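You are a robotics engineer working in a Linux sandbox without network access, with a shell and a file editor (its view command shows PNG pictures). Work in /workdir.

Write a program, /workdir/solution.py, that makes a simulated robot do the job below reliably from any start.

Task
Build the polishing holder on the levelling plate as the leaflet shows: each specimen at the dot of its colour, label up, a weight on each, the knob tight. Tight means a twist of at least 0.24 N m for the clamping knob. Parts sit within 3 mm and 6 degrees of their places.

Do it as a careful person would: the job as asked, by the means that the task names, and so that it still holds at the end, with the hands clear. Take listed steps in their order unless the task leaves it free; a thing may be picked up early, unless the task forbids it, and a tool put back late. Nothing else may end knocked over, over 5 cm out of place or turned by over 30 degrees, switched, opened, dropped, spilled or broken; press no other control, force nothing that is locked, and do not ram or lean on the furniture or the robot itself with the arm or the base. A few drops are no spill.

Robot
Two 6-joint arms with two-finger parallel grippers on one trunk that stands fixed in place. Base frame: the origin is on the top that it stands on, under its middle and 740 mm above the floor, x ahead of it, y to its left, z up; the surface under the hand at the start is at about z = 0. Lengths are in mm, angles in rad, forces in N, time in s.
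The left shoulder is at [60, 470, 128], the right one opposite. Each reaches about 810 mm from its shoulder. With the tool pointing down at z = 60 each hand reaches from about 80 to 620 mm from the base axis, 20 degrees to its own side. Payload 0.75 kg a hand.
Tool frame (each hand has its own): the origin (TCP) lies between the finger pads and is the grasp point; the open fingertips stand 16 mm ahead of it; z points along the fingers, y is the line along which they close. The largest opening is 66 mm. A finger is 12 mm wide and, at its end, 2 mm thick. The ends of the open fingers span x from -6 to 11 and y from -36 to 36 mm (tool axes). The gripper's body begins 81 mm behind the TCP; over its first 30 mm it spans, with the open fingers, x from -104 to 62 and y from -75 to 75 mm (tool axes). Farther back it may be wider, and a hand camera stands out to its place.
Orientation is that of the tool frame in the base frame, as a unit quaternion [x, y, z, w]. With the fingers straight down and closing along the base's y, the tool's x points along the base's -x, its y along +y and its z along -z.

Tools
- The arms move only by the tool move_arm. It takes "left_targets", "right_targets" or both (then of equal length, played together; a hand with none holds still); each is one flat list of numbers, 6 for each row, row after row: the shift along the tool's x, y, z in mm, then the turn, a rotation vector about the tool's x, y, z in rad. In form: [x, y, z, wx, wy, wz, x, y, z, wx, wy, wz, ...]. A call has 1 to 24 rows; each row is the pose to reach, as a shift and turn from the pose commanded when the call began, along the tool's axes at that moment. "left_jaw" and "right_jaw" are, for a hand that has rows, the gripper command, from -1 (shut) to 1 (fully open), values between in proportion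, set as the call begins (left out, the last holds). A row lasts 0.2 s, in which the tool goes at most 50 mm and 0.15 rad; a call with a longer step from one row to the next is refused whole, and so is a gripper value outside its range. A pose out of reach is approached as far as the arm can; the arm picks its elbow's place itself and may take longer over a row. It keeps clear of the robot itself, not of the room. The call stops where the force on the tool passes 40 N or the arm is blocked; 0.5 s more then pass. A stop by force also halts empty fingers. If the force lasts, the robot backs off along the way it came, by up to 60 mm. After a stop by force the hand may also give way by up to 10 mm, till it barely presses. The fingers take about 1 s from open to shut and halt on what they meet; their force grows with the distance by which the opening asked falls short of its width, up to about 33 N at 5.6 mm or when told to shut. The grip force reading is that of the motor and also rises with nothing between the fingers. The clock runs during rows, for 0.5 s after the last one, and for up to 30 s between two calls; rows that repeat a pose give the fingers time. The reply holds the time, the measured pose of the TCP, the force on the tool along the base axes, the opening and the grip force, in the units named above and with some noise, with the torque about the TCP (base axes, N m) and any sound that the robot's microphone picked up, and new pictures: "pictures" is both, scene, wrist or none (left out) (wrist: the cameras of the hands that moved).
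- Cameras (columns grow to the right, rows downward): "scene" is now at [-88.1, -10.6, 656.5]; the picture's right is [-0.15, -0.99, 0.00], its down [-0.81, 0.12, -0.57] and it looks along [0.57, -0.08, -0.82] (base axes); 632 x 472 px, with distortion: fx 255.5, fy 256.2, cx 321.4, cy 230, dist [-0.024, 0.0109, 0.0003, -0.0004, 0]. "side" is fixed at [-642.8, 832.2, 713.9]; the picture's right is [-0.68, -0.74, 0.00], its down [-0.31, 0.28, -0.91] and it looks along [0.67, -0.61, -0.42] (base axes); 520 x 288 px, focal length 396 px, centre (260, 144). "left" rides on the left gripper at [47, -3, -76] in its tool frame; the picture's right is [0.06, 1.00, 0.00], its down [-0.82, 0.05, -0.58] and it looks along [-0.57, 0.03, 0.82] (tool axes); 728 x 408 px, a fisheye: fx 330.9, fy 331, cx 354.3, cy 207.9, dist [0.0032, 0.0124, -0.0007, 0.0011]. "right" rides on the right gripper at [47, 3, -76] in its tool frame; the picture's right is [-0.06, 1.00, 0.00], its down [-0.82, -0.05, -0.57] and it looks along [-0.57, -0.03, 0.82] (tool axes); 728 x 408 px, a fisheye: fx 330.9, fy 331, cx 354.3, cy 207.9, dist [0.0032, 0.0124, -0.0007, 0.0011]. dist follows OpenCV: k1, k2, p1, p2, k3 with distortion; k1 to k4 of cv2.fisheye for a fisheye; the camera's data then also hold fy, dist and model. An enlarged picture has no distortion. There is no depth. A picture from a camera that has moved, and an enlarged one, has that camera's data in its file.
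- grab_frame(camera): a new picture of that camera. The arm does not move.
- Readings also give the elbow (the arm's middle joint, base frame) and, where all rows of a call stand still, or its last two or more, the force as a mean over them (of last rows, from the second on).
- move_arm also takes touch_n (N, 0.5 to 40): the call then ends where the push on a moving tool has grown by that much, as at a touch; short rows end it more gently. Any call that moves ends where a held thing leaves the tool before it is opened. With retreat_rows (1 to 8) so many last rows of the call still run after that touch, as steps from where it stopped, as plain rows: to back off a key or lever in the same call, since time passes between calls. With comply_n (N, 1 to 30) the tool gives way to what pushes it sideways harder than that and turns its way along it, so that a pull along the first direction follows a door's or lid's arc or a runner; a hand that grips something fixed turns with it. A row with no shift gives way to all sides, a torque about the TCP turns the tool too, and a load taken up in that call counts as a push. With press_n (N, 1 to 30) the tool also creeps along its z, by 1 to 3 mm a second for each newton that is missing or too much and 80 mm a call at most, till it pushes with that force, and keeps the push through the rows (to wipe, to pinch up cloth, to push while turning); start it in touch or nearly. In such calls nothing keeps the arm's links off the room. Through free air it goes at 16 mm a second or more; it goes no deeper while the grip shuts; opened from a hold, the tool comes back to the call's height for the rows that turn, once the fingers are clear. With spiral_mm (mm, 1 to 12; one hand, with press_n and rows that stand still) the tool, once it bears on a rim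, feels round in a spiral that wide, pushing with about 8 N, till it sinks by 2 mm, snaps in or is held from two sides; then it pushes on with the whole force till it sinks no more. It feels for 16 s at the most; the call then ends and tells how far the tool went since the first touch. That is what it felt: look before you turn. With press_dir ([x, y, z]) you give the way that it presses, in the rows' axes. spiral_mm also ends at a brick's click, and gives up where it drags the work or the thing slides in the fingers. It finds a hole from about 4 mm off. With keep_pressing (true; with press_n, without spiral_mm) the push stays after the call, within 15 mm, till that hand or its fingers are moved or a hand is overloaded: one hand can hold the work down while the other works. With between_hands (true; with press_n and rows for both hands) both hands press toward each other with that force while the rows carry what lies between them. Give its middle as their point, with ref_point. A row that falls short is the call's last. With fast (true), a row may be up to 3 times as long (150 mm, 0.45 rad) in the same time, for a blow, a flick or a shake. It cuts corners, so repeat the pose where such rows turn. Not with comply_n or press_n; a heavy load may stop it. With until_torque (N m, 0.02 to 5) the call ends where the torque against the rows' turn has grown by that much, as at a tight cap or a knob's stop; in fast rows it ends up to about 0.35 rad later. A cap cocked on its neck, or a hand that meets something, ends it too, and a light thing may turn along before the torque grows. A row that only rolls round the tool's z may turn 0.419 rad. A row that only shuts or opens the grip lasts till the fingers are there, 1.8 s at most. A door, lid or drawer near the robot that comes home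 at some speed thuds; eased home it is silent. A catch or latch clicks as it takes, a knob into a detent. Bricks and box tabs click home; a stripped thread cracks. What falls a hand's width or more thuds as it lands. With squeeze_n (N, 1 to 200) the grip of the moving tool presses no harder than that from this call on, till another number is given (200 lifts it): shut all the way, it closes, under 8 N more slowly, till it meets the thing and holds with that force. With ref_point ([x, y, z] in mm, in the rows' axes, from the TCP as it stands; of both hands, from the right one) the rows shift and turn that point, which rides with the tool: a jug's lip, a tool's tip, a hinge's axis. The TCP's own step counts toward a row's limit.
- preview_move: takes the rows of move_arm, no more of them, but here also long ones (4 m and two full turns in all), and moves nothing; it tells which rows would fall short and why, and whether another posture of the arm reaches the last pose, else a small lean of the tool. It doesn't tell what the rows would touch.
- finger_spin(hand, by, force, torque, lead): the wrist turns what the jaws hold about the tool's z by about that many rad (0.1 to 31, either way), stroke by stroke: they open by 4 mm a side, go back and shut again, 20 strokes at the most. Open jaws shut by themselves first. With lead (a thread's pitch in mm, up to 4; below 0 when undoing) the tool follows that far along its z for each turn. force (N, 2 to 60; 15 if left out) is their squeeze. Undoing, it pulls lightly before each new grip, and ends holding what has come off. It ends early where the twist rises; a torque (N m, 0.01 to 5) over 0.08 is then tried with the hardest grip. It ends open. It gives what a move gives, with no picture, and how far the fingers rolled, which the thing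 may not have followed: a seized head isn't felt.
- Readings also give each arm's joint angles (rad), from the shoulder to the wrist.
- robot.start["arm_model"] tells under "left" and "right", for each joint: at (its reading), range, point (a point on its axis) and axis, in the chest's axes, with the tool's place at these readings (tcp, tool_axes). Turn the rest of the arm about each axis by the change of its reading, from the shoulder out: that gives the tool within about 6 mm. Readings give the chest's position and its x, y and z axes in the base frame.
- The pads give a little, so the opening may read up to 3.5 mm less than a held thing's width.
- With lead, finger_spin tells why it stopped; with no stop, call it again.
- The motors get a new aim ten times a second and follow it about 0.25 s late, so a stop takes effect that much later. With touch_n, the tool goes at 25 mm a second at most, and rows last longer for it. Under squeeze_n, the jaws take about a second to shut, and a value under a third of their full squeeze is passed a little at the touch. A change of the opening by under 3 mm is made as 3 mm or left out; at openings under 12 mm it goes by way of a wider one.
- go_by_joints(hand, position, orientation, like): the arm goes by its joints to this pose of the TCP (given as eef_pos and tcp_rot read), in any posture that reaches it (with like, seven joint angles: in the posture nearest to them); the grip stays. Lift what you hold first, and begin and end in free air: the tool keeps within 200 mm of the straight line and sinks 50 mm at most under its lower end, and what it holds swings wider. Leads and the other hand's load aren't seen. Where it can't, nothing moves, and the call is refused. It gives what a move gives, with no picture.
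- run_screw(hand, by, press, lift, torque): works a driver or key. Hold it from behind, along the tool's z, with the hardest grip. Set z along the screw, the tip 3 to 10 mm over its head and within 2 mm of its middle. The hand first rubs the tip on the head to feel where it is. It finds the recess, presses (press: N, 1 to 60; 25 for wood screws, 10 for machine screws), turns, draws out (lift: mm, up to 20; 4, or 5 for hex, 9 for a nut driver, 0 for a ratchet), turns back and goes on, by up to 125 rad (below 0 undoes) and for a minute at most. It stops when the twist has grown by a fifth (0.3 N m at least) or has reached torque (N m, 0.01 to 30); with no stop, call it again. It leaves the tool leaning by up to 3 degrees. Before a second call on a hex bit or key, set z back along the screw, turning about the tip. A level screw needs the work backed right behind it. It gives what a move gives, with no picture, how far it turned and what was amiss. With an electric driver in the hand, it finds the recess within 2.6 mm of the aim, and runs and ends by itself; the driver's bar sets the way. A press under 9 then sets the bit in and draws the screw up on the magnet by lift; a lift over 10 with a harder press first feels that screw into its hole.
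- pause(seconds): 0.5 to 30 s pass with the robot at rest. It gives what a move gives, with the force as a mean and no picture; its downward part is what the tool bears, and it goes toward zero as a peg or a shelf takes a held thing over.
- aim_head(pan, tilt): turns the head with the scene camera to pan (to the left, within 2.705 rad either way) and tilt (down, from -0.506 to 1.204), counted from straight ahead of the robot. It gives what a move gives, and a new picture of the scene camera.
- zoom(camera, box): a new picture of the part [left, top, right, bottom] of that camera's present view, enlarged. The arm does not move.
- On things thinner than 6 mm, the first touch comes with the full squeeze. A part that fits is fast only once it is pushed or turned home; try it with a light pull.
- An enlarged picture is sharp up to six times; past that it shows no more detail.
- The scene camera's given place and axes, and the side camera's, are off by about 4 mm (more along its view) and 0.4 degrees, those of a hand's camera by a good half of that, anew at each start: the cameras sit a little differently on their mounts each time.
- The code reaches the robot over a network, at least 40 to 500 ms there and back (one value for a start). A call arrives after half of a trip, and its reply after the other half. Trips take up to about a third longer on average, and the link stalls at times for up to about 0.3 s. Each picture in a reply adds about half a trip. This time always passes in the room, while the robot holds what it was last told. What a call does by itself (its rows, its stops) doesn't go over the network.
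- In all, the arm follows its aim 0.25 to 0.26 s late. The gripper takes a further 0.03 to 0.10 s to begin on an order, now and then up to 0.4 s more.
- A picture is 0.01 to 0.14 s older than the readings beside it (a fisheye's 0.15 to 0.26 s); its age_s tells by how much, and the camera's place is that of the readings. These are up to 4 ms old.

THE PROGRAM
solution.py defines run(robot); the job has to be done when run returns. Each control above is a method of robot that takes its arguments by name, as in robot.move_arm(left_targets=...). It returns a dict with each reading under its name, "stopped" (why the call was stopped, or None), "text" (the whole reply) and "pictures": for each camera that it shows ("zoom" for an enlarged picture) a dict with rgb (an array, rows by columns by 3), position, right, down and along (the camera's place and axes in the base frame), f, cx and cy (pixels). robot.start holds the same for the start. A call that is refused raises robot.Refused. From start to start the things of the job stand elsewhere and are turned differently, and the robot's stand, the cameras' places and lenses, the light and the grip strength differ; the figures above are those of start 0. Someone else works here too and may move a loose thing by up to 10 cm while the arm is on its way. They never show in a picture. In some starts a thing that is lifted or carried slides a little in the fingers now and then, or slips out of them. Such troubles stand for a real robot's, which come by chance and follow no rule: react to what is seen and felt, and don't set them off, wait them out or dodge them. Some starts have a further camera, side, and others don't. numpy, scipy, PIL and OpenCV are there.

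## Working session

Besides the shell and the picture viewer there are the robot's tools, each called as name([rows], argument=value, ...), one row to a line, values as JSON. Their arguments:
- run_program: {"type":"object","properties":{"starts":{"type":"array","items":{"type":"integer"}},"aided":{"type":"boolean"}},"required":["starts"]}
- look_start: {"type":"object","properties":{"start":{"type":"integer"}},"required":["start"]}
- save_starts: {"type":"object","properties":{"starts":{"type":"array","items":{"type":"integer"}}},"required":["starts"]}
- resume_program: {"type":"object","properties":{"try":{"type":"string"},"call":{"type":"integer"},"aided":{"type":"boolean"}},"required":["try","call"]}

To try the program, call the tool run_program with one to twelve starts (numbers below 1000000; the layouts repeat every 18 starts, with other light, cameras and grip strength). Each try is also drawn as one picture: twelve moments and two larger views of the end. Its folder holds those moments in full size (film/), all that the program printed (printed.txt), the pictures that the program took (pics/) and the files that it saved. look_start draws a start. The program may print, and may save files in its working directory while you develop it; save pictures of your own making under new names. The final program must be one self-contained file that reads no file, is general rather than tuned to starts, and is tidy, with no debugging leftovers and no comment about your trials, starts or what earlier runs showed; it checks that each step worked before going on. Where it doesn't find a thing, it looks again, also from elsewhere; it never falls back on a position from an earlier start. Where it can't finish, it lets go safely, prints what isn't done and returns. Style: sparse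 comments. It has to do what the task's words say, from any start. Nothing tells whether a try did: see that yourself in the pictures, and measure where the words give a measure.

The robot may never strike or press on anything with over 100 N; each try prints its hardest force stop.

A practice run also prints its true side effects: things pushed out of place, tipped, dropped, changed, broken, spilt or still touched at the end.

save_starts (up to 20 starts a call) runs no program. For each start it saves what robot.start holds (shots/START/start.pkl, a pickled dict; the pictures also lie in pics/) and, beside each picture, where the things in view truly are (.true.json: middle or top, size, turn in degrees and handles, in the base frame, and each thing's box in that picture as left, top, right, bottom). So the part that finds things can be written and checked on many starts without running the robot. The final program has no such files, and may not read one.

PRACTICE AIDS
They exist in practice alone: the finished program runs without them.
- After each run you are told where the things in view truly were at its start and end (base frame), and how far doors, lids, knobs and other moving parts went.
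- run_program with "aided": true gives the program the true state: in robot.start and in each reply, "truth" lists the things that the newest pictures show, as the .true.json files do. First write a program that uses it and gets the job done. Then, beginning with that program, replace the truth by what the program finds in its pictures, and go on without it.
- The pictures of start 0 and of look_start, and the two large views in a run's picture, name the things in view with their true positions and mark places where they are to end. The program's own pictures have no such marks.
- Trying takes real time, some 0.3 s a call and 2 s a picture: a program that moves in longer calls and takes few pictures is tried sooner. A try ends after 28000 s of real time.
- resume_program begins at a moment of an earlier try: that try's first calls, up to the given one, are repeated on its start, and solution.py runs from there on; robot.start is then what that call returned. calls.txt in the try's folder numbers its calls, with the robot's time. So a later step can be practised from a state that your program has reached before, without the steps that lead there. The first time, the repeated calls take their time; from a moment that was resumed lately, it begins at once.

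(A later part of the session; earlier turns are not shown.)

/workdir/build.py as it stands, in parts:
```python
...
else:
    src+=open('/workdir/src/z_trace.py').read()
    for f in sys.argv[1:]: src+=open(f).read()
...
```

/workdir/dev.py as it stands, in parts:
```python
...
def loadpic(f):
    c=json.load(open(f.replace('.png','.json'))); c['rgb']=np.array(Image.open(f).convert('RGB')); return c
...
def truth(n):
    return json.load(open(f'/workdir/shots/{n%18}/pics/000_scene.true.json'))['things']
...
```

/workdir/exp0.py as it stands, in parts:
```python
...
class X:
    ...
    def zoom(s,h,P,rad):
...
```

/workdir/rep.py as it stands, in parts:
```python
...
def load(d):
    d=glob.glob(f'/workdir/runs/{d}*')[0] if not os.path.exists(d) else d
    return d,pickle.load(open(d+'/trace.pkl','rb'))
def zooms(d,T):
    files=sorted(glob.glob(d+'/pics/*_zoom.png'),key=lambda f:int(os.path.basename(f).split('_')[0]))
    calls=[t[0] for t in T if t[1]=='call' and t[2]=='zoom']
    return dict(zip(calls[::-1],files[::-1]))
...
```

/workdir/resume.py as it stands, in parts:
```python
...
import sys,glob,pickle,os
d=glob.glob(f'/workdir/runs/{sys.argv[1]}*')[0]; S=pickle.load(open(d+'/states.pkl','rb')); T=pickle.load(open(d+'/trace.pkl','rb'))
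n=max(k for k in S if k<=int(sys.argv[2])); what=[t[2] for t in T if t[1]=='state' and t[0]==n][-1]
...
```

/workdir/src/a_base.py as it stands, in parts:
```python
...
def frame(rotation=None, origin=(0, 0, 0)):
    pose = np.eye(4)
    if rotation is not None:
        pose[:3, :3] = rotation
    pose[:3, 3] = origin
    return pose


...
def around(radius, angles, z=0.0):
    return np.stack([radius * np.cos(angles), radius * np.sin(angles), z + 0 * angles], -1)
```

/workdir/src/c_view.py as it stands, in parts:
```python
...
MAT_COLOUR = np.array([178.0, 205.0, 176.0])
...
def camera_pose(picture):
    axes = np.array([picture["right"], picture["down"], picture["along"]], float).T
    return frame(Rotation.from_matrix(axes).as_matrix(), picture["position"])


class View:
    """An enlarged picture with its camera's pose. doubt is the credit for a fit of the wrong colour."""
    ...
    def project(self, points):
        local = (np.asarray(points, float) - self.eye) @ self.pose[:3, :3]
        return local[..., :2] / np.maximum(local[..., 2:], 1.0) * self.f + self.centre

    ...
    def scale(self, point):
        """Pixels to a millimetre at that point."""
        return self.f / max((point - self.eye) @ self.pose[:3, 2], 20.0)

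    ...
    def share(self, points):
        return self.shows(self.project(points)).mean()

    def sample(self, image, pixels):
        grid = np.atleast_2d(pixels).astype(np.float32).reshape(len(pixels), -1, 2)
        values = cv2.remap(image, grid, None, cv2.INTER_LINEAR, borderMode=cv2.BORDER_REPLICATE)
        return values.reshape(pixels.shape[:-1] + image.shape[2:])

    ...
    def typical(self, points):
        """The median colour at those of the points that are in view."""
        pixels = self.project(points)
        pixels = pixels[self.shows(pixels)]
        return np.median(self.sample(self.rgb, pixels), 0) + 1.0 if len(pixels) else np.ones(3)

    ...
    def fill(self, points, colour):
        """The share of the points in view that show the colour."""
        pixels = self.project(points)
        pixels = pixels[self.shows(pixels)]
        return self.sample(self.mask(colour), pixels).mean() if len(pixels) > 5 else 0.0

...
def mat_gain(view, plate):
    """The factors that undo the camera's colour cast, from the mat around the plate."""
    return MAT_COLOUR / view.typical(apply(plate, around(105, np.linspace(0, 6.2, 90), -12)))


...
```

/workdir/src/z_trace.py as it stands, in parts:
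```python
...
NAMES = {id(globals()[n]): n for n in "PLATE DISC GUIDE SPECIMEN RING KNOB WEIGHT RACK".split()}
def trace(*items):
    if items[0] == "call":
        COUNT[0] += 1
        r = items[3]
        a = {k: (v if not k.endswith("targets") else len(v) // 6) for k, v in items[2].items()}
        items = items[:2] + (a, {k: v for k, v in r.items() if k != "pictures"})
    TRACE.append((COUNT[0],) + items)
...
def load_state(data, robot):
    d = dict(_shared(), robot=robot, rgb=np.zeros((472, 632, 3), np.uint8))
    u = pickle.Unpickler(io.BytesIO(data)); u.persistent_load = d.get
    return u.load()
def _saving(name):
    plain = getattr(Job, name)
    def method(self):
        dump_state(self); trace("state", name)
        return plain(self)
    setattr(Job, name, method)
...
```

```bash
cd /workdir && cat rep.py ov.py dev.py t2.py ins.py; ls runs | tail -30; ls shots | head -50
```

```text
# rep.py RUN [kinds...] : compact log of a try
from dev import *
def load(d):
    d=glob.glob(f'/workdir/runs/{d}*')[0] if not os.path.exists(d) else d
    return d,pickle.load(open(d+'/trace.pkl','rb'))
def zooms(d,T):
    files=sorted(glob.glob(d+'/pics/*_zoom.png'),key=lambda f:int(os.path.basename(f).split('_')[0]))
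    calls=[t[0] for t in T if t[1]=='call' and t[2]=='zoom']
    return dict(zip(calls[::-1],files[::-1]))
def f6(e): return f'{np.round(e[:3],1)}{np.round(np.degrees(e[3:]),1)}'.replace('  ',' ')
def line(t):
    n,k,*a=t
    if k=='plan': return f'PLAN {a[0]} {a[1]} lean {a[2]} cost {a[3]:.1f}/{a[4]:.1f} final {a[5][2]}'
    if k=='take': return f'take {np.round(local_to(a[1],a[2][:3,3]),1)}'
    if k=='sight': return f'sight {f6(a[0])} s{a[1]:.2f}'+(f' hold {np.round(a[2][:3,3],1)} ax {np.round(a[2][:3,2],3)}' if a[2] is not None else '')
    if k=='lined': return f'lined {np.round(a[0],1)} {np.degrees(a[1]):.1f}'
    if k=='lower': return f'lower {a[0]:.0f} {np.round(a[1],1)}'
    if k=='check': return f'CHECK {a[0]} {np.round(a[1],1)} s{a[2]:.2f}'
    if k=='trouble': return 'TROUBLE '+a[0]
    if k=='knob': return f'knob {np.round(a[0],1)} s{a[1]:.2f} tw {a[2]:.2f}'
    if k=='twist': return f'twist {a[0]:.2f} idle {a[1]:.2f} at {a[2]:.2f}'
    if k=='travel': return f'travel {a[0]} room {a[1]:.0f} h{a[2]}'
    if k=='follow': return f'follow {f6(difference(a[2],a[1]))}'
    if k=='fit': return f'fit {a[0]} #{a[1]} {a[3]} {a[4][:3,3].round(1)} t{np.degrees(tilt(a[4])):.1f} s{a[5]:.2f}'
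    if k=='survey': return 'survey '+' '.join(f'{m[:3]}{None if p is None else np.r_[p[:2,3],np.degrees(tilt(p))].round().astype(int).tolist()}' for m,p in a[0])
    if k=='call': return f"call {a[0]} {a[1]} {a[2].get('stopped') or ''}"
    return f'{k} {a}'
if __name__=='__main__':
    d,T=load(sys.argv[1]); args=sys.argv[2:]; rng=[int(a) for a in args if a.isdigit()]+[0,99999][sum(a.isdigit() for a in args):]
    kinds=[a for a in args if not a.isdigit()] or 'plan take sight lined lower check trouble knob twist plate'.split()
    for t in T:
        if rng[0]<=t[0]<=rng[1] and (t[1] in kinds or 'all' in kinds or t[1]=='fit' and '@'+t[2] in kinds): print(t[0],line(t))
# ov.py RUN cols size n1 n2 ... : pictures with the fits drawn in
from rep import *
d,T=load(sys.argv[1]); ims=[]
for n in map(int,sys.argv[4:]):
    c=loadpic(zooms(d,T)[n]); im=c['rgb'].copy()
    for t in T:
        if t[1]=='fit' and t[3]==n and (t[7]>.2 or t[2]!='identify'):
            v=View(c,t[4]); shape=globals()[t[5]] if isinstance(t[5],str) else Gripper(t[5])
            for u in v.contour(shape,t[6],[(globals()[s],p) for s,p in t[8]])[1]: cv2.circle(im,(int(u[0]*16),int(u[1]*16)),24,(255,0,255),-1,cv2.LINE_AA,4)
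            u=v.project(t[6][:3,3]); cv2.putText(im,f'{t[7]:.2f}',(int(u[0]),int(u[1])),0,.7,(255,40,40),2)
    cv2.putText(im,str(n),(4,24),0,.9,(255,255,0),2); ims.append(im)
sheet(ims,'v/a.png',int(sys.argv[2]),int(sys.argv[3]))
import glob, json, pickle, sys, os
from PIL import Image
for f in sorted(glob.glob('/workdir/src/[a-y]_*.py')): exec(compile(open(f).read(),f,'exec'))
np.set_printoptions(suppress=True,linewidth=170,precision=2)
def loadpic(f):
    c=json.load(open(f.replace('.png','.json'))); c['rgb']=np.array(Image.open(f).convert('RGB')); return c
def draw(view,items,others=()):
    im=view.rgb.copy(); im[view.free==0]//=2; im[view.free==0,2]+=50
    for shape,pose in items:
        for u in view.contour(shape,pose,others)[1]: cv2.circle(im,(int(u[0]*16),int(u[1]*16)),22,(255,0,255),-1,cv2.LINE_AA,4)
    return im
def sheet(ims,out,cols=4,size=400):
    ims=[cv2.resize(i,None,fx=size/max(i.shape[:2]),fy=size/max(i.shape[:2]),interpolation=cv2.INTER_AREA) for i in ims]
    h=max(i.shape[0] for i in ims)
    M=np.zeros((-(-len(ims)//cols)*h,cols*size,3),np.uint8)
    for k,i in enumerate(ims): M[k//cols*h:k//cols*h+i.shape[0],k%cols*size:k%cols*size+i.shape[1]]=i
    Image.fromarray(M).save(out)
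def truth(n):
    return json.load(open(f'/workdir/shots/{n%18}/pics/000_scene.true.json'))['things']
def surveys():
    for d in sorted(glob.glob('/workdir/runs/00[78]_*')):
        yield int(d.split('start')[1]),[loadpic(f) for f in sorted(glob.glob(d+'/pics/*zoom.png'))]
def pinhole(c,f=520,n=728):
    K=np.array([[c['f'],0,c['cx']-.5],[0,c['fy'],c['cy']-.5],[0,0,1]]); P=np.array([[f,0,n/2-.5],[0,f,n/2-.5],[0,0,1]])
    m=cv2.fisheye.initUndistortRectifyMap(K,np.array(c['dist'],float),np.eye(3),P,(n,n),cv2.CV_32FC1)
    return dict(c,rgb=cv2.remap(c['rgb'],*m,cv2.INTER_CUBIC),f=f,cx=n/2,cy=n/2)
from dev import *
import time
def crop(S,p,n):
    f=[f for k,f in S if f.pose is p.pose][0]; v=f.view; u=v.project(f.raw[:3,3]); h=int(max(50,1.3*p.kind.shape.radius*v.scale(f.raw[:3,3]))); k=130/h
    M=np.array([[k,0,130-k*u[0]],[0,k,130-k*u[1]]]); im=cv2.warpAffine(v.rgb,M,(260,260),flags=cv2.INTER_CUBIC)
    for q in v.contour(p.kind.shape,f.raw)[1]: cv2.circle(im,tuple(int(a) for a in M@np.r_[q,1]),1,(255,0,255),-1)
    cv2.putText(im,f'{n} {f.support:.2f}',(2,14),0,.5,(255,0,0)); Image.fromarray(im).save(f'v/bad_{n}_{int(p.pose[0,3])}.png')
def one(arg):
    n,pics=arg; out=[]
    d=glob.glob(f'runs/00[78]_start{n}')[0]; c=loadpic(sorted(glob.glob(d+'/pics/*scene.png'))[-1])
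    K=np.array([[c['f'],0,c['cx']-.5],[0,c['fy'],c['cy']-.5],[0,0,1]]); K2=K.copy(); K2[1,1]=c['f']
    c['rgb']=cv2.undistort(c['rgb'],K,np.array(c['dist']),None,K2)
    t0=time.time(); b=Bench()
    v=View(pics[1],camera_pose(pics[1])); fit=locate(v,PLATE,frame(None,(270,-30,20)),120,(10,.15,.15),spins=SIXTHS/6)
    way=fit.pose[:3,3]-v.eye; mid=fit.pose[:3,3]+way*(20-fit.pose[2,3])/way[2]
    b.plate=frame(about_z(heading(fit.pose)),mid); fix=b.plate@inv(fit.pose)
    v=View(pics[1],fix@camera_pose(pics[1])); gain=MAT_COLOUR/v.typical(apply(b.plate,around(108,np.arange(60)/9.55,-12))); v.gain=gain
    b.read_dots(v)
    o=View(c,fix@camera_pose(c),gain); b.find_fixtures(o)
    def close_up(P):
        vs=[View(p,fix@camera_pose(p),gain) for p in pics]
        return min(vs,key=lambda v:norm(v.project(P.mean(0))-[316,236]))
    b.find_racks(o,close_up)
    out.append(f'{n} tilt {np.degrees(tilt(fit.pose)):.2f} plate {mid.round()} mat {b.mat[1][:2,3].round()} {b.mat[0].half[:2].round()} racks {[r[1][:2,3].round().tolist() for r in b.racks]} leaf {[(l[1][:2,3].round().tolist(),int(l[0].half[1])) for l in b.leaflet]}')
    S=[]
    for p in pics:
        v=View(p,fix@camera_pose(p),gain)
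        for kind,f in b.detect(v):
            f.view=v; f.raw=f.pose;  S.append((kind,f))
    b.take_stock(S); T=truth(n); worst=0; low=1
    for p in b.parts:
        if p.pose is None: out.append('   MISSING '+p.kind.name); continue
        t=min((t for t in T if t['name']==p.kind.name),key=lambda t:norm(t['centre']-p.pose[:3,3]))
        e=p.pose[:3,3]-t['centre']-np.r_[mid[0]-270,0,0]; sup=max(f.support for k,f in S if f.pose is p.pose); low=min(low,sup)
        if norm(e)>9 or abs(np.degrees(tilt(p.pose))-t['tilt'])>9 or sup<.45: crop(S,p,n); out.append(f"   {p.kind.name} {t['centre']} e {e.round()} tilt {np.degrees(tilt(p.pose)):.0f}/{t['tilt']} sup {sup:.2f}")
    false=[(k.name,round(float(f.support),2),f.pose[:3,3].round().tolist()) for k,f in S if min(norm(t['centre']-f.pose[:3,3]) for t in T if t['name']==k.name)>15]
    out.append(f'   {time.time()-t0:.1f}s low {low:.2f} false {len(false)} {sorted(false,key=lambda f:-f[1])[:2]}')
    return '\n'.join(out)
if __name__=='__main__':
    from multiprocessing import Pool
    cv2.setNumThreads(1)
    with Pool(2) as P: print('\n'.join(P.map(one,list(surveys()))))
# ins.py RUNPREFIX : insertion attempts per kind
from rep import *
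from collections import defaultdict
S=defaultdict(list)
for d in sorted(sum((glob.glob(f'runs/{a}*') for a in sys.argv[1:]),[])):
    T=load(d)[1]; cur=None
    for t in T:
        if t[1]=='plan': kind=t[2].split()[-1] if 'disc' not in t[2] else t[2]; cur=None; first=True
        if t[1]=='lined': cur=[d.split('start')[1],t[0],first,[]]; S[kind].append(cur); first=False
        if t[1]=='lower' and cur: cur[3].append((t[2],t[3][2]))
        if t[1]=='trouble': cur=None
for k,v in S.items():
    bad=[a for a in v if a[3] and a[3][-1][1]>3]; ok=[a for a in v if a[3] and a[3][-1][1]<=3]
    print(k,'first tries',sum(a[2] for a in v),'blocked first',sum(a[2] for a in bad),'blocked later',sum(not a[2] for a in bad),'| max lag of good ones %.1f'%max([z-x for a in ok for x,z in a[3][:-1]]+[0]),'final %.1f..%.1f'%(min(a[3][-1][1] for a in ok),max(a[3][-1][1] for a in ok)))
    if bad: print('    ',' '.join(f'{a[0]}:{a[1]}@{a[3][-1][1]:.1f}' for a in bad[:24]))
007_start31
007_start33
007_start34
008_start18
008_start19
008_start20
008_start21
008_start23
008_start24
008_start25
009_start4
010_start4
011_start4
012_start4
013_start4
014_start4
015_start0
015_start4
016_start4
017_start4
018_start4
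019_start0
019_start4
020_start1
020_start2
020_start3
020_start5
020_start7
020_start8
021_start3
0
1
10
11
12
13
14
15
16
17
2
3
4
5
6
7
8
9
```

```bash
cd /workdir && export OMP_NUM_THREADS=1; for s in 1 2 3 5 7 8; do echo == $s; python3 rep.py 020_start$s trouble | cut -c1-220; done; python3 rep.py 020_start8 190 215 all | grep -v follow | cut -c1-200 | head -40
```

```text
== 1
260 TROUBLE Failed('no way to take the clamping knob')
297 TROUBLE Failed('no way to take the clamping knob')
== 2
37 TROUBLE Failed('the specimen disc has moved')
== 3
280 TROUBLE Failed('the clamping knob does not sit right')
452 TROUBLE Failed('the load weight does not sit right')
488 TROUBLE Failed('the right arm stopped: stopped in row 7 (right hand): the held thing left the tool; the commanded pose is now the measured one')
503 TROUBLE Failed('the load weight is not where it was')
517 TROUBLE Failed('the load weight is not where it was')
531 TROUBLE Failed('the load weight is not where it was')
545 TROUBLE Failed('the load weight is not where it was')
591 TROUBLE Failed('the load weight has moved')
634 TROUBLE Failed('the load weight is not where it was')
660 TROUBLE Failed('the load weight is not where it was')
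684 TROUBLE Failed('the load weight is not where it was')
723 TROUBLE Failed('the load weight is not where it was')
762 TROUBLE Failed('the load weight is not where it was')
784 TROUBLE Failed('the load weight is not where it was')
825 TROUBLE Failed('the load weight is not where it was')
866 TROUBLE Failed('the load weight is not where it was')
== 5
== 7
156 TROUBLE Failed('the blue specimen has moved')
== 8
206 TROUBLE Failed('the left arm stopped: stopped in row 12 (left hand): the held thing left the tool; the commanded pose is now the measured one')
240 TROUBLE Failed('the fingers missed the yellow specimen')
277 TROUBLE Failed('the yellow specimen is not where it was')
333 TROUBLE Failed('the yellow specimen is not where it was')
390 TROUBLE Failed('the yellow specimen is not where it was')
447 TROUBLE Failed('the yellow specimen is not where it was')
491 TROUBLE Failed('no way to take the yellow specimen')
539 TROUBLE Failed('the yellow specimen is not where it was')
190 call zoom {'camera': 'left', 'box': [150, 0, 558, 408]} 
190 fit measure_hold #190 RING [276.6  42.7  92.4] t0.0 s0.76
190 fit sight #190 DISC [275.5  45.2  31.6] t0.1 s0.57
190 sight [0. 0.2 0.4][0. 0.1 0.3] s0.57 hold [ 4.2  0.  14.2] ax [ 0.01 -0.01 -1.  ]
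191 call move_arm {'left_targets': 2} 
192 call move_arm {'left_targets': 2} 
192 lined [-0.2 -0.1 36.8] 0.2
193 call move_arm {'left_targets': 7} 
193 lower 21 [ 0.5 -0.3 21.8]
194 call move_arm {'left_targets': 7} 
194 lower 5 [ 0.3 -0.3  5.6]
195 call move_arm {'left_targets': 5} 
195 lower -2 [ 0.3 -0.4  0.1]
196 call move_arm {'left_targets': 1, 'left_jaw': 0.21212121212121215} 
197 call move_arm {'left_targets': 9} 
198 call zoom {'camera': 'left', 'box': [150, 0, 558, 408]} 
198 fit sight #198 DISC [275.9  45.7  32.3] t0.2 s0.54
198 sight [-0.2 -0.1 -0.3][-0.1 0.2 0. ] s0.54 hold [ 4.2  0.  14.2] ax [ 0.01 -0.01 -1.  ]
198 fit sits #198 RING [276.1  45.2  49.3] t0.4 s0.56
198 CHECK spacer ring [ 0.8 -0.3 -0.7  0.7 -0.8  0.4] s0.56
198 state ['step']
198 PLAN guide disc left lean 0 cost 0.2/0.0 final True
198 travel left room 4 h130
199 call move_arm {'left_targets': 14, 'left_jaw': 0.2727272727272727} 
200 call zoom {'camera': 'left', 'box': [150, 0, 558, 408]} 
200 fit identify #200 GUIDE [402.8 346.7  18.1] t0.2 s0.74
200 PLAN guide disc left lean 0 cost 0.2/0.0 final True
201 call move_arm {'left_targets': 6} 
202 call zoom {'camera': 'left', 'box': [150, 0, 558, 408]} 
202 fit take #202 GUIDE [402.5 346.6  19. ] t0.2 s0.80
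203 call move_arm {'left_targets': 7} 
203 take [-0.3 -0.6 -0.3]
204 call move_arm {'left_targets': 1, 'left_jaw': -1.0} 
205 call move_arm {'left_targets': 8} 
205 travel left room 4 h160
206 call move_arm {'left_targets': 15} stopped in row 12 (left hand): the held thing left the tool; the commanded pose is now the measured one
206 TROUBLE Failed('the left arm stopped: stopped in row 12 (left hand): the held thing left the tool; the commanded pose is now the measured one')
206 state ['recover']
207 call move_arm {'left_targets': 1, 'left_jaw': 0.2727272727272727} 
208 call move_arm {'left_targets': 6} 
```

```bash
cd /workdir && ls runs/020_start8 | head; ls runs/020_start8/film | head -20; tail -5 runs/020_start8/calls.txt | cut -c1-200; for s in 1 2 3 5 7 8; do tail -1 runs/020_start$s/calls.txt | cut -c1-80; done; du -sh runs; df -h /workdir | tail -1
```

```text
calls.txt
film
film.png
pics
printed.txt
solution.py
states.pkl
trace.pkl
00_0s.png
01_33s.png
02_63s.png
03_104s.png
04_144s.png
05_212s.png
06_266s.png
07_372s.png
08_520s.png
09_681s.png
10_755s.png
11_844s.png
539 832.1 s zoom
540 835.1 s move_arm
541 836.9 s move_arm
542 842.5 s move_arm
543 844.1 s move_arm
547 846.0 s zoom
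474 918.7 s zoom
869 1271.0 s move_arm
435 807.7 s zoom
458 869.2 s zoom
543 844.1 s move_arm
1.6G	runs
/dev/vda        252G  3.1G   79G   4% /
```

```bash
cd /workdir && export OMP_NUM_THREADS=1; python3 rep.py 020_start3 262 300 | cut -c1-160; echo; python3 rep.py 020_start3 432 456 | cut -c1-160; for s in 1 2 3 5 7 8; do python3 rep.py 020_start$s check; done | awk '{$1="";print}' | sort | grep -E "weight|knob" | cut -c1-90
```

```text
262 lower -2 [1.4 2.  5.3]
264 sight [-0. -0.1 -0.2][0. 0.1 0.1] s0.55 hold [ 1.  -0.2  8.6] ax [-0.22  0.02 -0.98]
268 lined [ 0.  -0.3  9.6] 0.1
269 lower -2 [2.  2.2 4.5]
271 sight [-0.1 0.1 -0.2][ 0.1 0.1 -0. ] s0.57 hold [-2.1 -0.3 11.8] ax [-0.31  0.03 -0.95]
273 lined [ 0.1  0.2 10.5] 0.3
274 lower -2 [1.  2.2 3.4]
278 sight [0.3 0.3 0.4][ 0. -0.6 -0.2] s0.61 hold [-2.1 -0.3 11.8] ax [-0.31  0.03 -0.95]
278 CHECK clamping knob [ 0.6 -0.1 -7.4  0.7 -7.4  0.8] s0.27
280 CHECK clamping knob [-6.1  1.7 -3.1  7.   0.9  0.2] s0.12
280 TROUBLE Failed('the clamping knob does not sit right')
282 plate [array([ 0.04,  0.1 , -0.  ]), np.float64(-0.00012833200956752222)]
283 CHECK clamping knob [-6.   1.6 -3.   6.9  1.   0.2] s0.13
289 PLAN clamping knob right lean 36 cost 9.5/3.7 final False
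291 PLAN clamping knob left lean 36 cost 11.2/5.3 final False
294 PLAN clamping knob left lean 44 cost 12.0/2.9 final False
297 take [0.5 1.1 0. ]

432 sight [-0.3 0.  0.3][-0.1 0.1 -0. ] s0.47 hold [ 4.4 -0.4 22. ] ax [-0.17  0.   -0.99]
434 lined [ 0.2  0.2 26. ] 0.3
435 lower 10 [ 0.7  3.5 17.7]
436 lower -2 [ 2.5 11.2 14.3]
438 sight [-0.2 -0.1 -0.3][-0.1 0.2 0.1] s0.49 hold [ 8.2 -0.3 17.6] ax [-0.58  0.01 -0.81]
445 lined [ 0.  -1.  24.4] 0.6
446 lower 8 [0.1 0.3 8.2]
447 lower -2 [ 0.2  0.9 -0.1]
450 sight [-1.  0.3 -0.1][0.1 0.4 0.4] s0.48 hold [ 8.2 -0.3 17.6] ax [-0.58  0.01 -0.81]
450 CHECK load weight [-1.2  1.1  0.2  1.6 -0.3  7.3] s0.68
452 CHECK load weight [-2.7  1.7 -0.9  3.2  0.7  3.9] s0.63
452 TROUBLE Failed('the load weight does not sit right')
454 plate [array([0.03, 0.22, 0.  ]), np.float64(-0.0004796882781133993)]
455 CHECK load weight [-0.9 -0.2 -0.6  1.1 -0.   0.4] s0.51
456 CHECK load weight [-1.4  1.1 -0.6  1.8  0.4  0.3] s0.02
456 CHECK load weight [-8.6  0.  -4.4  9.6  0.9  0.5] s0.02
456 CHECK load weight [-9.9  6.6 -4.9 12.8  0.7  0.2] s0.02
456 CHECK load weight [-2.7  1.7 -0.9  3.2  0.8  4. ] s0.64
456 CHECK load weight [ 3.4  0.3  1.9  3.9 -0.4  0.5] s0.01
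 CHECK clamping knob [ 0. -0.1 0.1 0. 0.1 0.3] s0.80
 CHECK clamping knob [ 0.6 -0.1 -7.4 0.7 -7.4 0.8] s0.27
 CHECK clamping knob [ 0.7 -0.5 0.5 0.6 0.7 0.2] s0.83
 CHECK clamping knob [-0.1 0.8 0.7 0.6 0.9 0. ] s0.84
 CHECK clamping knob [-5.7 1.5 -2.8 6.4 1.1 0.2] s0.12
 CHECK clamping knob [-5.7 1.6 -2.8 6.4 1.1 0.3] s0.12
 CHECK clamping knob [-6. 1.6 -3. 6.9 1. 0.2] s0.13
 CHECK clamping knob [-6.1 1.7 -3.1 7. 0.9 0.2] s0.12
 CHECK clamping knob [0.1 0.1 0.3 0.1 0.3 0.4] s0.86
 CHECK clamping knob [0.3 0. 0.4 0.2 0.5 0.4] s0.83
 CHECK load weight [ 0. -0.1 -0.9 0.4 -0.9 1.1] s0.69
 CHECK load weight [ 0.1 0.6 -0.3 0.5 -0.5 0.1] s0.79
 CHECK load weight [ 0.1 0.8 -0.3 0.8 -0.3 0.7] s0.62
 CHECK load weight [ 0.2 -0.5 -0.2 0.5 -0.3 1.9] s0.63
 CHECK load weight [ 0.2 -0.8 0. 0.8 -0.1 0.4] s0.53
 CHECK load weight [ 0.2 0.1 -0.4 0.2 -0.4 1.3] s0.74
 CHECK load weight [ 0.2 0.1 -1.4 0.4 -1.4 0.4] s0.89
 CHECK load weight [ 0.2 0.3 -0.5 0.3 -0.6 0.6] s0.59
 CHECK load weight [ 0.2 1.5 0.2 1.5 -0.3 1.1] s0.77
 CHECK load weight [ 0.3 -0.1 -0.2 0.2 -0.4 0.4] s0.57
 CHECK load weight [ 0.3 -0.2 -0.3 0.2 -0.4 0.6] s0.60
 CHECK load weight [ 0.3 -0.2 -1. 0.5 -1. 1.4] s0.78
 CHECK load weight [ 0.3 -0.8 -0. 0.8 -0.2 0.4] s0.52
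 CHECK load weight [ 0.3 0.5 -1.8 0.8 -1.7 0.2] s0.79
 CHECK load weight [ 0.3 1.4 -1.5 1.4 -1.6 1.7] s0.64
 CHECK load weight [ 0.4 -0.1 -0.7 0.2 -0.8 0.3] s0.55
 CHECK load weight [ 0.4 -0.7 -0.2 0.7 -0.4 0.3] s0.53
 CHECK load weight [ 0.4 -0.7 -0.2 0.7 -0.4 0.3] s0.53
 CHECK load weight [ 0.4 -0.7 -0.2 0.7 -0.5 0.2] s0.52
 CHECK load weight [ 0.4 0.7 -1.4 0.7 -1.4 1.4] s0.68
 CHECK load weight [ 0.5 -0. -1.6 0.4 -1.6 0.9] s0.75
 CHECK load weight [ 0.5 -0.6 -0.2 0.7 -0.5 0.2] s0.51
 CHECK load weight [ 0.5 -1.2 0.7 1.3 0.7 0.2] s0.89
 CHECK load weight [ 0.5 0.6 -0.2 0.7 -0.4 1.2] s0.71
 CHECK load weight [ 0.6 -0. -1.2 0.4 -1.2 1.2] s0.76
 CHECK load weight [ 0.6 -0.6 -0.3 0.7 -0.6 0.3] s0.52
 CHECK load weight [ 0.6 -0.7 0. 0.9 -0.3 0.2] s0.58
 CHECK load weight [ 0.6 -1.3 -0.3 1.3 -0.8 0.3] s0.52
 CHECK load weight [ 0.6 0.6 -1.4 0.9 -1.4 0.8] s0.75
 CHECK load weight [ 0.7 -0. -0.5 0.7 -0.6 2.1] s0.78
 CHECK load weight [ 0.7 -0.2 -0.8 0.5 -1. 0.9] s0.77
 CHECK load weight [ 0.7 0.1 -1.3 0.5 -1.4 0.5] s0.71
 CHECK load weight [ 0.7 0.3 -0.5 0.6 -0.7 1. ] s0.65
 CHECK load weight [ 0.7 1.3 -0.4 1.3 -0.7 0.3] s0.55
 CHECK load weight [ 0.8 0.6 -0.4 0.9 -0.6 0.8] s0.76
 CHECK load weight [ 0.8 0.6 -0.8 0.7 -1.1 1.4] s0.79
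 CHECK load weight [ 0.8 0.7 -1.4 0.6 -1.6 1.2] s0.72
 CHECK load weight [ 0.9 0.1 -0.2 0.6 -0.7 0.7] s0.56
 CHECK load weight [ 1. 1. -0.4 1.3 -0.7 0.4] s0.73
 CHECK load weight [ 1.2 -0.7 -0. 1.2 -0.6 3.4] s0.74
 CHECK load weight [ 1.3 -1.8 -0.2 2. -1. 3.5] s0.73
 CHECK load weight [ 1.6 -0.3 0.2 1.5 -0.6 3.5] s0.76
 CHECK load weight [ 1.6 -0.3 0.3 1.5 -0.5 3.6] s0.75
 CHECK load weight [ 1.6 -0.4 0.1 1.5 -0.7 3.4] s0.75
 CHECK load weight [ 1.6 -0.4 0.2 1.5 -0.6 3.4] s0.74
 CHECK load weight [ 1.6 -0.4 0.2 1.5 -0.6 3.5] s0.75
 CHECK load weight [ 1.6 -0.4 0.2 1.5 -0.6 3.5] s0.75
 CHECK load weight [ 1.6 -0.4 0.2 1.5 -0.6 3.5] s0.75
 CHECK load weight [ 1.6 -1.8 -0.3 2. -1.4 3.6] s0.67
 CHECK load weight [ 1.7 -0.4 0. 1.5 -0.8 3.5] s0.76
 CHECK load weight [ 1.7 0.1 0.4 1.6 -0.4 3.4] s0.75
 CHECK load weight [ 1.7 0.7 0.3 1.8 -0.6 3.4] s0.76
 CHECK load weight [ 2. -0.5 -0.3 1.6 -1.4 3.9] s0.70
 CHECK load weight [ 2. 1.3 0.5 2.3 -0.7 3.6] s0.73
 CHECK load weight [ 2.3 0.8 -0.1 2. -1.5 3.9] s0.72
 CHECK load weight [ 2.4 0.5 0.1 2.1 -1.2 3.8] s0.72
 CHECK load weight [ 3.4 0.3 1.9 3.9 -0.4 0.5] s0.01
 CHECK load weight [-0. 0.1 -0.4 0.1 -0.4 0.6] s0.78
 CHECK load weight [-0.1 0.1 -1.1 0.3 -1.1 1.2] s0.84
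 CHECK load weight [-0.1 0.4 -0.9 0.2 -1. 0.5] s0.69
 CHECK load weight [-0.1 0.9 -1.1 0.7 -1.2 2. ] s0.72
 CHECK load weight [-0.2 0.2 -0.7 0.3 -0.7 2.2] s0.84
 CHECK load weight [-0.2 0.7 -1.6 0.9 -1.5 0.9] s0.77
 CHECK load weight [-0.3 -0.8 -0.7 1. -0.5 0.3] s0.51
 CHECK load weight [-0.3 -1.5 -0.7 1.5 -0.7 0.3] s0.55
 CHECK load weight [-0.3 0.5 -0.7 0.5 -0.7 0.9] s0.83
 CHECK load weight [-0.4 -0.7 -0.6 1. -0.4 0.3] s0.51
 CHECK load weight [-0.4 -0.8 -0.6 1. -0.3 0.5] s0.49
 CHECK load weight [-0.4 -0.8 -0.6 1. -0.3 0.5] s0.52
 CHECK load weight [-0.4 -0.8 -0.6 1. -0.4 0.4] s0.50
 CHECK load weight [-0.4 -0.9 -0.5 1.1 -0.3 0.7] s0.48
 CHECK load weight [-0.5 -0.7 -0.5 1. -0.2 0.2] s0.50
 CHECK load weight [-0.5 -0.7 -0.5 1. -0.2 0.3] s0.51
 CHECK load weight [-0.5 -0.8 -0.4 1.1 -0.2 0.6] s0.49
 CHECK load weight [-0.5 -0.8 -0.5 1. -0.2 0.4] s0.48
 CHECK load weight [-0.5 -0.8 -0.5 1. -0.2 0.4] s0.48
 CHECK load weight [-0.6 -0.4 -0.9 1.1 -0.5 0.6] s0.52
 CHECK load weight [-0.6 -0.7 -0.5 1. -0.1 0.4] s0.50
 CHECK load weight [-0.7 -0.4 -0.7 1.1 -0.3 0.6] s0.53
 CHECK load weight [-0.7 -0.5 -0.9 1.1 -0.5 0.8] s0.53
 CHECK load weight [-0.7 -0.8 -0.3 1.1 0. 0.5] s0.51
 CHECK load weight [-0.7 -1.7 -0.5 1.8 -0.4 0.7] s0.53
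 CHECK load weight [-0.7 0.1 -0.8 1.1 -0.2 0.5] s0.50
 CHECK load weight [-0.7 0.4 -0.6 1. -0.1 0.9] s0.50
 CHECK load weight [-0.8 -0.4 -0.7 1.1 -0.2 0.6] s0.51
 CHECK load weight [-0.8 -0.4 -0.7 1.1 -0.2 0.7] s0.53
 CHECK load weight [-0.8 -0.4 -0.8 1.1 -0.3 0.6] s0.49
 CHECK load weight [-0.8 -0.5 -0.7 1.1 -0.3 0.9] s0.53
 CHECK load weight [-0.9 -0.2 -0.6 1.1 -0. 0.4] s0.51
 CHECK load weight [-0.9 -0.4 -0.6 1.2 -0.1 0.8] s0.52
 CHECK load weight [-0.9 0.2 -1.3 1.4 -0.8 1.7] s0.71
 CHECK load weight [-1. -0.4 -0.5 1.2 0.1 0.7] s0.52
 CHECK load weight [-1.2 -0.3 -0.4 1.3 0.2 0.7] s0.52
 CHECK load weight [-1.2 1.1 0.2 1.6 -0.3 7.3] s0.68
 CHECK load weight [-1.3 -0.3 -0.3 1.3 0.3 0.8] s0.54
 CHECK load weight [-1.3 1. -0.6 1.7 0.3 0.1] s0.02
 CHECK load weight [-1.3 2.6 -0.6 2.9 0.4 0.3] s0.01
 CHECK load weight [-1.4 1.1 -0.6 1.8 0.4 0.3] s0.02
 CHECK load weight [-1.7 7.1 -0.8 7.3 0.6 0.2] s0.01
 CHECK load weight [-1.7 7.1 -0.8 7.3 0.6 0.3] s0.02
 CHECK load weight [-1.7 7.1 -0.8 7.4 0.6 0.2] s0.02
 CHECK load weight [-1.7 7.1 -0.9 7.3 0.6 0.1] s0.02
 CHECK load weight [-2. 0.3 -1.9 2. -1.9 0.1] s0.94
 CHECK load weight [-2.5 0.6 -1.1 2.8 0.3 0. ] s0.03
 CHECK load weight [-2.5 0.6 -1.1 2.8 0.3 0.1] s0.03
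 CHECK load weight [-2.7 1.6 -0.9 3.2 0.7 4.2] s0.64
 CHECK load weight [-2.7 1.6 -1. 3.2 0.6 4. ] s0.63
 CHECK load weight [-2.7 1.7 -0.9 3.2 0.7 3.9] s0.63
 CHECK load weight [-2.7 1.7 -0.9 3.2 0.8 4. ] s0.64
 CHECK load weight [-2.7 1.7 -0.9 3.3 0.7 3.9] s0.63
 CHECK load weight [-2.7 1.7 -0.9 3.3 0.7 3.9] s0.64
 CHECK load weight [-2.8 1.8 -0.8 3.3 0.9 3.9] s0.63
 CHECK load weight [-2.8 1.8 -1. 3.4 0.7 3.6] s0.63
 CHECK load weight [-2.9 1.8 -0.9 3.4 0.8 3.6] s0.62
 CHECK load weight [-3.1 1.6 -0.6 3.3 1.1 3.6] s0.64
 CHECK load weight [-6.9 0. -3.4 7.7 0.8 0.7] s0.02
 CHECK load weight [-6.9 0. -3.4 7.7 0.8 0.7] s0.02
 CHECK load weight [-6.9 0. -3.4 7.7 0.8 0.7] s0.02
 CHECK load weight [-7. 0. -3.4 7.7 0.8 0.8] s0.02
 CHECK load weight [-8.4 0. -4.3 9.5 0.8 0.7] s0.02
 CHECK load weight [-8.4 0. -4.4 9.5 0.8 0.6] s0.02
 CHECK load weight [-8.4 0. -4.4 9.5 0.8 0.6] s0.02
 CHECK load weight [-8.4 0. -4.4 9.5 0.8 0.6] s0.02
 CHECK load weight [-8.5 0. -4.4 9.5 0.8 0.7] s0.02
 CHECK load weight [-8.6 0. -4.3 9.5 0.9 0.5] s0.02
 CHECK load weight [-8.6 0. -4.4 9.6 0.9 0.5] s0.02
 CHECK load weight [-8.6 0. -4.4 9.6 0.9 0.6] s0.02
 CHECK load weight [-8.6 0. -4.4 9.6 0.9 0.6] s0.02
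 CHECK load weight [-8.6 0. -4.4 9.6 0.9 0.7] s0.02
 CHECK load weight [-9.4 7.7 -4.8 13. 0.7 1.1] s0.02
 CHECK load weight [-9.5 6.7 -4.7 12.5 0.7 0.6] s0.02
 CHECK load weight [-9.5 8. -4.8 13.3 0.7 0.8] s0.02
 CHECK load weight [-9.6 7. -4.7 12.8 0.8 0.7] s0.02
 CHECK load weight [-9.6 8. -4.8 13.3 0.7 0.9] s0.02
 CHECK load weight [-9.9 6.6 -4.9 12.8 0.7 0.2] s0.02
 CHECK load weight [0. 0. 0. 0. 0. 0.] s0.00
 CHECK load weight [0. 0. 0. 0. 0. 0.] s0.00
 CHECK load weight [0. 0. 0. 0. 0. 0.] s0.00
```

```bash
cd /workdir && export OMP_NUM_THREADS=1; cat > k1.py <<'E'
from rep import *
d,T=load('020_start1'); Z=zooms(d,T); S=pickle.load(open(d+'/states.pkl','rb'))
exec(open('src/z_trace.py').read().split('def _saving')[0].replace("def trace(*items):","def trace_(*items):")); trace=lambda *a:None
class R: Refused=Exception
job=load_state(S[max(k for k in S if k<245)],R()); b=job.bench
kn=[t for t in truth(1) if 'knob' in t['name']][0]; print(kn['centre'], job.head.gain)
for n in range(240,252):
    if n in Z:
        c=loadpic(Z[n]); v=View(c,camera_pose(c)@job.head.fix,job.head.gain)
        P=around(12,np.arange(20)/3.2,9)+kn['centre']
        if v.share(P)>.9:
            col=v.typical(P)*v.gain; print(n,col,cv2.cvtColor((col/255).astype(np.float32)[None,None],cv2.COLOR_RGB2HSV),v.fill(P,'black'))
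E
python3 k1.py
```

```text
[294.0, 237.0, 17.0] [1.17 1.07 1.04]
245 [84.9  83.82 84.38] [[[328.99   0.01   0.33]]] 0.05
248 [79.63 81.15 84.89] [[[222.74   0.06   0.33]]] 0.0
```

```bash
cd /workdir && export OMP_NUM_THREADS=1; cat > k2.py <<'E'
from dev import *
rows=[]
for n in range(18):
    c=loadpic(f'shots/{n}/pics/000_scene.png')
    K=np.array([[c['f'],0,c['cx']-.5],[0,c['fy'],c['cy']-.5],[0,0,1]]); K2=K.copy(); K2[1,1]=c['f']
    c['rgb']=cv2.undistort(c['rgb'],K,np.array(c['dist']),None,K2)
    v=View(c,camera_pose(c)); T=truth(n)
    pl=[t for t in T if 'plate' in t['name']][0]
    gain=mat_gain(v,frame(None,(*pl['centre'][:2],20)))
    out=f'{n} gain {gain.round(2)}'
    for t in T:
        if 'knob' in t['name'] or 'black spec' in t['name']:
            b=t['box']; im=c['rgb'][max(b[1],0):b[3]+1,max(b[0],0):b[2]+1]*gain/255
            if im.size==0: continue
            h=cv2.cvtColor(im.astype(np.float32),cv2.COLOR_RGB2HSV).reshape(-1,3)
            out+=f"  {t['name'][:5]} V {np.percentile(h[:,2],[10,25,40]).round(2)}"
    print(out)
E
python3 k2.py; python3 ov.py 020_start1 2 500 245 248
```

```text
Traceback (most recent call last):
  File "/workdir/k2.py", line 8, in <module>
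    pl=[t for t in T if 'plate' in t['name']][0]
       ~~~~~~~~~~~~~~~~~~~~~~~~~~~~~~~~~~~~~~^^^
IndexError: list index out of range
```

```bash
cd /workdir && export OMP_NUM_THREADS=1; python3 -c "
from dev import *
for t in truth(1): print({k:v for k,v in t.items() if k in ('name','centre','box','tilt')})
" | head -30
```

```text
{'name': 'specimen disc', 'centre': [253.0, 95.0, 20.0], 'tilt': 0, 'box': [227, 240, 293, 302]}
{'name': 'guide disc', 'centre': [447.0, 237.0, 19.0], 'tilt': 0, 'box': [180, 192, 232, 234]}
{'name': 'spacer ring', 'centre': [209.0, 257.0, 14.0], 'tilt': 0, 'box': [181, 287, 197, 304]}
{'name': 'green specimen', 'centre': [258.0, -340.0, 20.0], 'tilt': 0, 'box': [428, 236, 444, 252]}
{'name': 'load weight', 'centre': [320.0, -270.0, 32.0], 'tilt': 0, 'box': [398, 215, 409, 228]}
{'name': 'black specimen', 'centre': [100.0, -234.0, 12.0], 'tilt': 0, 'box': [405, 304, 422, 322]}
{'name': 'load weight', 'centre': [320.0, -340.0, 32.0], 'tilt': 0, 'box': [425, 212, 437, 224]}
{'name': 'yellow specimen', 'centre': [242.0, -469.0, 20.0], 'tilt': 0, 'box': [479, 235, 496, 251]}
{'name': 'load weight', 'centre': [320.0, -410.0, 32.0], 'tilt': 0, 'box': [451, 208, 463, 221]}
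{'name': 'red specimen', 'centre': [258.0, -410.0, 20.0], 'tilt': 0, 'box': [455, 233, 471, 248]}
{'name': 'load weight', 'centre': [397.0, -162.0, 31.0], 'tilt': 0, 'box': [350, 197, 360, 212]}
{'name': 'blue specimen', 'centre': [152.0, -355.0, 16.0], 'tilt': 18, 'box': [449, 276, 467, 291]}
{'name': 'load weight', 'centre': [418.0, -337.0, 31.0], 'tilt': 0, 'box': [412, 183, 423, 198]}
{'name': 'white specimen', 'centre': [258.0, -270.0, 20.0], 'tilt': 0, 'box': [401, 239, 417, 255]}
{'name': 'load weight', 'centre': [380.0, -410.0, 32.0], 'tilt': 0, 'box': [442, 191, 454, 203]}
{'name': 'clamping knob', 'centre': [294.0, 237.0, 17.0], 'tilt': 0, 'box': [192, 252, 208, 267]}
```

View /workdir/v/a.png

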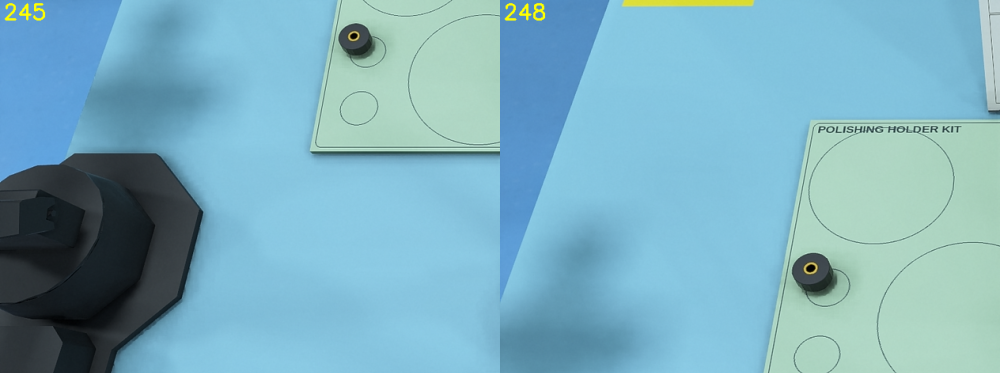

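```bash
cd /workdir && export OMP_NUM_THREADS=1; cat > k2.py <<'E'
from dev import *
for d in sorted(glob.glob('runs/00[78]_*')+glob.glob('runs/019*')+glob.glob('runs/020*')):
    n=int(d.split('start')[1]); T=truth(n)
    pics=[loadpic(f) for f in sorted(glob.glob(d+'/pics/*zoom.png'),key=lambda f:int(os.path.basename(f).split('_')[0]))[:14]]
    py={0:-110,1:-110,10:-110,3:-60,7:40,8:40}.get(n%18,-10)
    vs=[View(c,camera_pose(c)) for c in pics if c['position'][2]>500]
    ring=around(108,np.arange(60)/9.55,8)+(270,py,0)
    gain=MAT_COLOUR/max(vs,key=lambda v:v.share(ring)).typical(ring)
    out=f'{n} gain {gain.round(2)}'
    for t in T:
        if 'knob' in t['name'] or 'black spec' in t['name']:
            P=np.vstack([around(r,np.arange(30)/4.8,8) for r in (9,11,13)])+t['centre']
            v=max(vs,key=lambda v:v.share(P)*v.scale(P[0]))
            if v.share(P)<.9: continue
            col=v.sample(v.rgb,v.project(P))*gain/255
            h=cv2.cvtColor(col.astype(np.float32)[None],cv2.COLOR_RGB2HSV)[0]; h=h[h[:,2]<.55]
            if len(h): out+=f"  {t['name'][:5]} t{t['tilt']} V {np.percentile(h[:,2],[25,75]).round(2)} S {np.percentile(h[:,1],[25,75]).round(2)}"
    print(out)
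E
python3 k2.py
```

```text
28 gain [1.31 1.21 1.16]  black t0 V [0.22 0.24] S [0.12 0.17]  clamp t0 V [0.29 0.31] S [0.08 0.12]
31 gain [1.3  1.16 1.12]  black t0 V [0.22 0.25] S [0.11 0.15]  clamp t21 V [0.23 0.26] S [0.12 0.42]
33 gain [1.4  1.34 1.39]  black t0 V [0.28 0.31] S [0.07 0.1 ]  clamp t0 V [0.27 0.28] S [0.07 0.13]
34 gain [1.29 1.26 1.28]  black t0 V [0.18 0.2 ] S [0.08 0.12]  clamp t0 V [0.26 0.28] S [0.05 0.16]
18 gain [1.11 1.08 1.05]  black t0 V [0.24 0.25] S [0.1  0.13]  clamp t0 V [0.24 0.3 ] S [0.08 0.35]
19 gain [1.18 1.12 1.11]  black t0 V [0.18 0.21] S [0.13 0.25]  clamp t0 V [0.18 0.3 ] S [0.07 0.17]
20 gain [1.22 1.16 1.13]  black t0 V [0.2  0.24] S [0.09 0.17]  clamp t23 V [0.21 0.29] S [0.11 0.47]
21 gain [1.21 1.26 1.43]  black t0 V [0.19 0.2 ] S [0.08 0.11]  clamp t0 V [0.29 0.31] S [0.06 0.08]
23 gain [1.2  1.15 1.14]  black t0 V [0.2  0.24] S [0.12 0.35]  clamp t35 V [0.16 0.24] S [0.08 0.25]
24 gain [1.18 1.15 1.21]  black t0 V [0.28 0.31] S [0.05 0.07]  clamp t0 V [0.27 0.29] S [0.06 0.08]
25 gain [1.03 1.05 1.1 ]  black t0 V [0.2  0.22] S [0.06 0.1 ]  clamp t0 V [0.24 0.27] S [0.05 0.1 ]
0 gain [1.2  1.16 1.17]  black t0 V [0.21 0.25] S [0.09 0.36]  clamp t0 V [0.28 0.3 ] S [0.07 0.1 ]
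4 gain [1.02 0.99 0.98]  black t0 V [0.19 0.2 ] S [0.13 0.16]  clamp t0 V [0.25 0.27] S [0.08 0.12]
1 gain [1.13 1.04 0.98]  black t0 V [0.18 0.27] S [0.13 0.42]  clamp t0 V [0.29 0.31] S [0.06 0.23]
2 gain [0.98 1.   1.05]  black t0 V [0.18 0.19] S [0.07 0.15]  clamp t23 V [0.15 0.22] S [0.12 0.26]
3 gain [1.09 0.99 0.91]  black t0 V [0.2  0.24] S [0.15 0.25]  clamp t0 V [0.27 0.29] S [0.09 0.17]
5 gain [0.93 0.94 0.92]  black t0 V [0.18 0.31] S [0.12 0.24]  clamp t35 V [0.12 0.19] S [0.09 0.22]
7 gain [0.95 0.97 1.  ]  black t0 V [0.19 0.32] S [0.08 0.18]  clamp t0 V [0.19 0.24] S [0.06 0.2 ]
8 gain [1.05 1.02 0.96]  black t0 V [0.2  0.41] S [0.14 0.4 ]  clamp t0 V [0.19 0.25] S [0.09 0.21]
```

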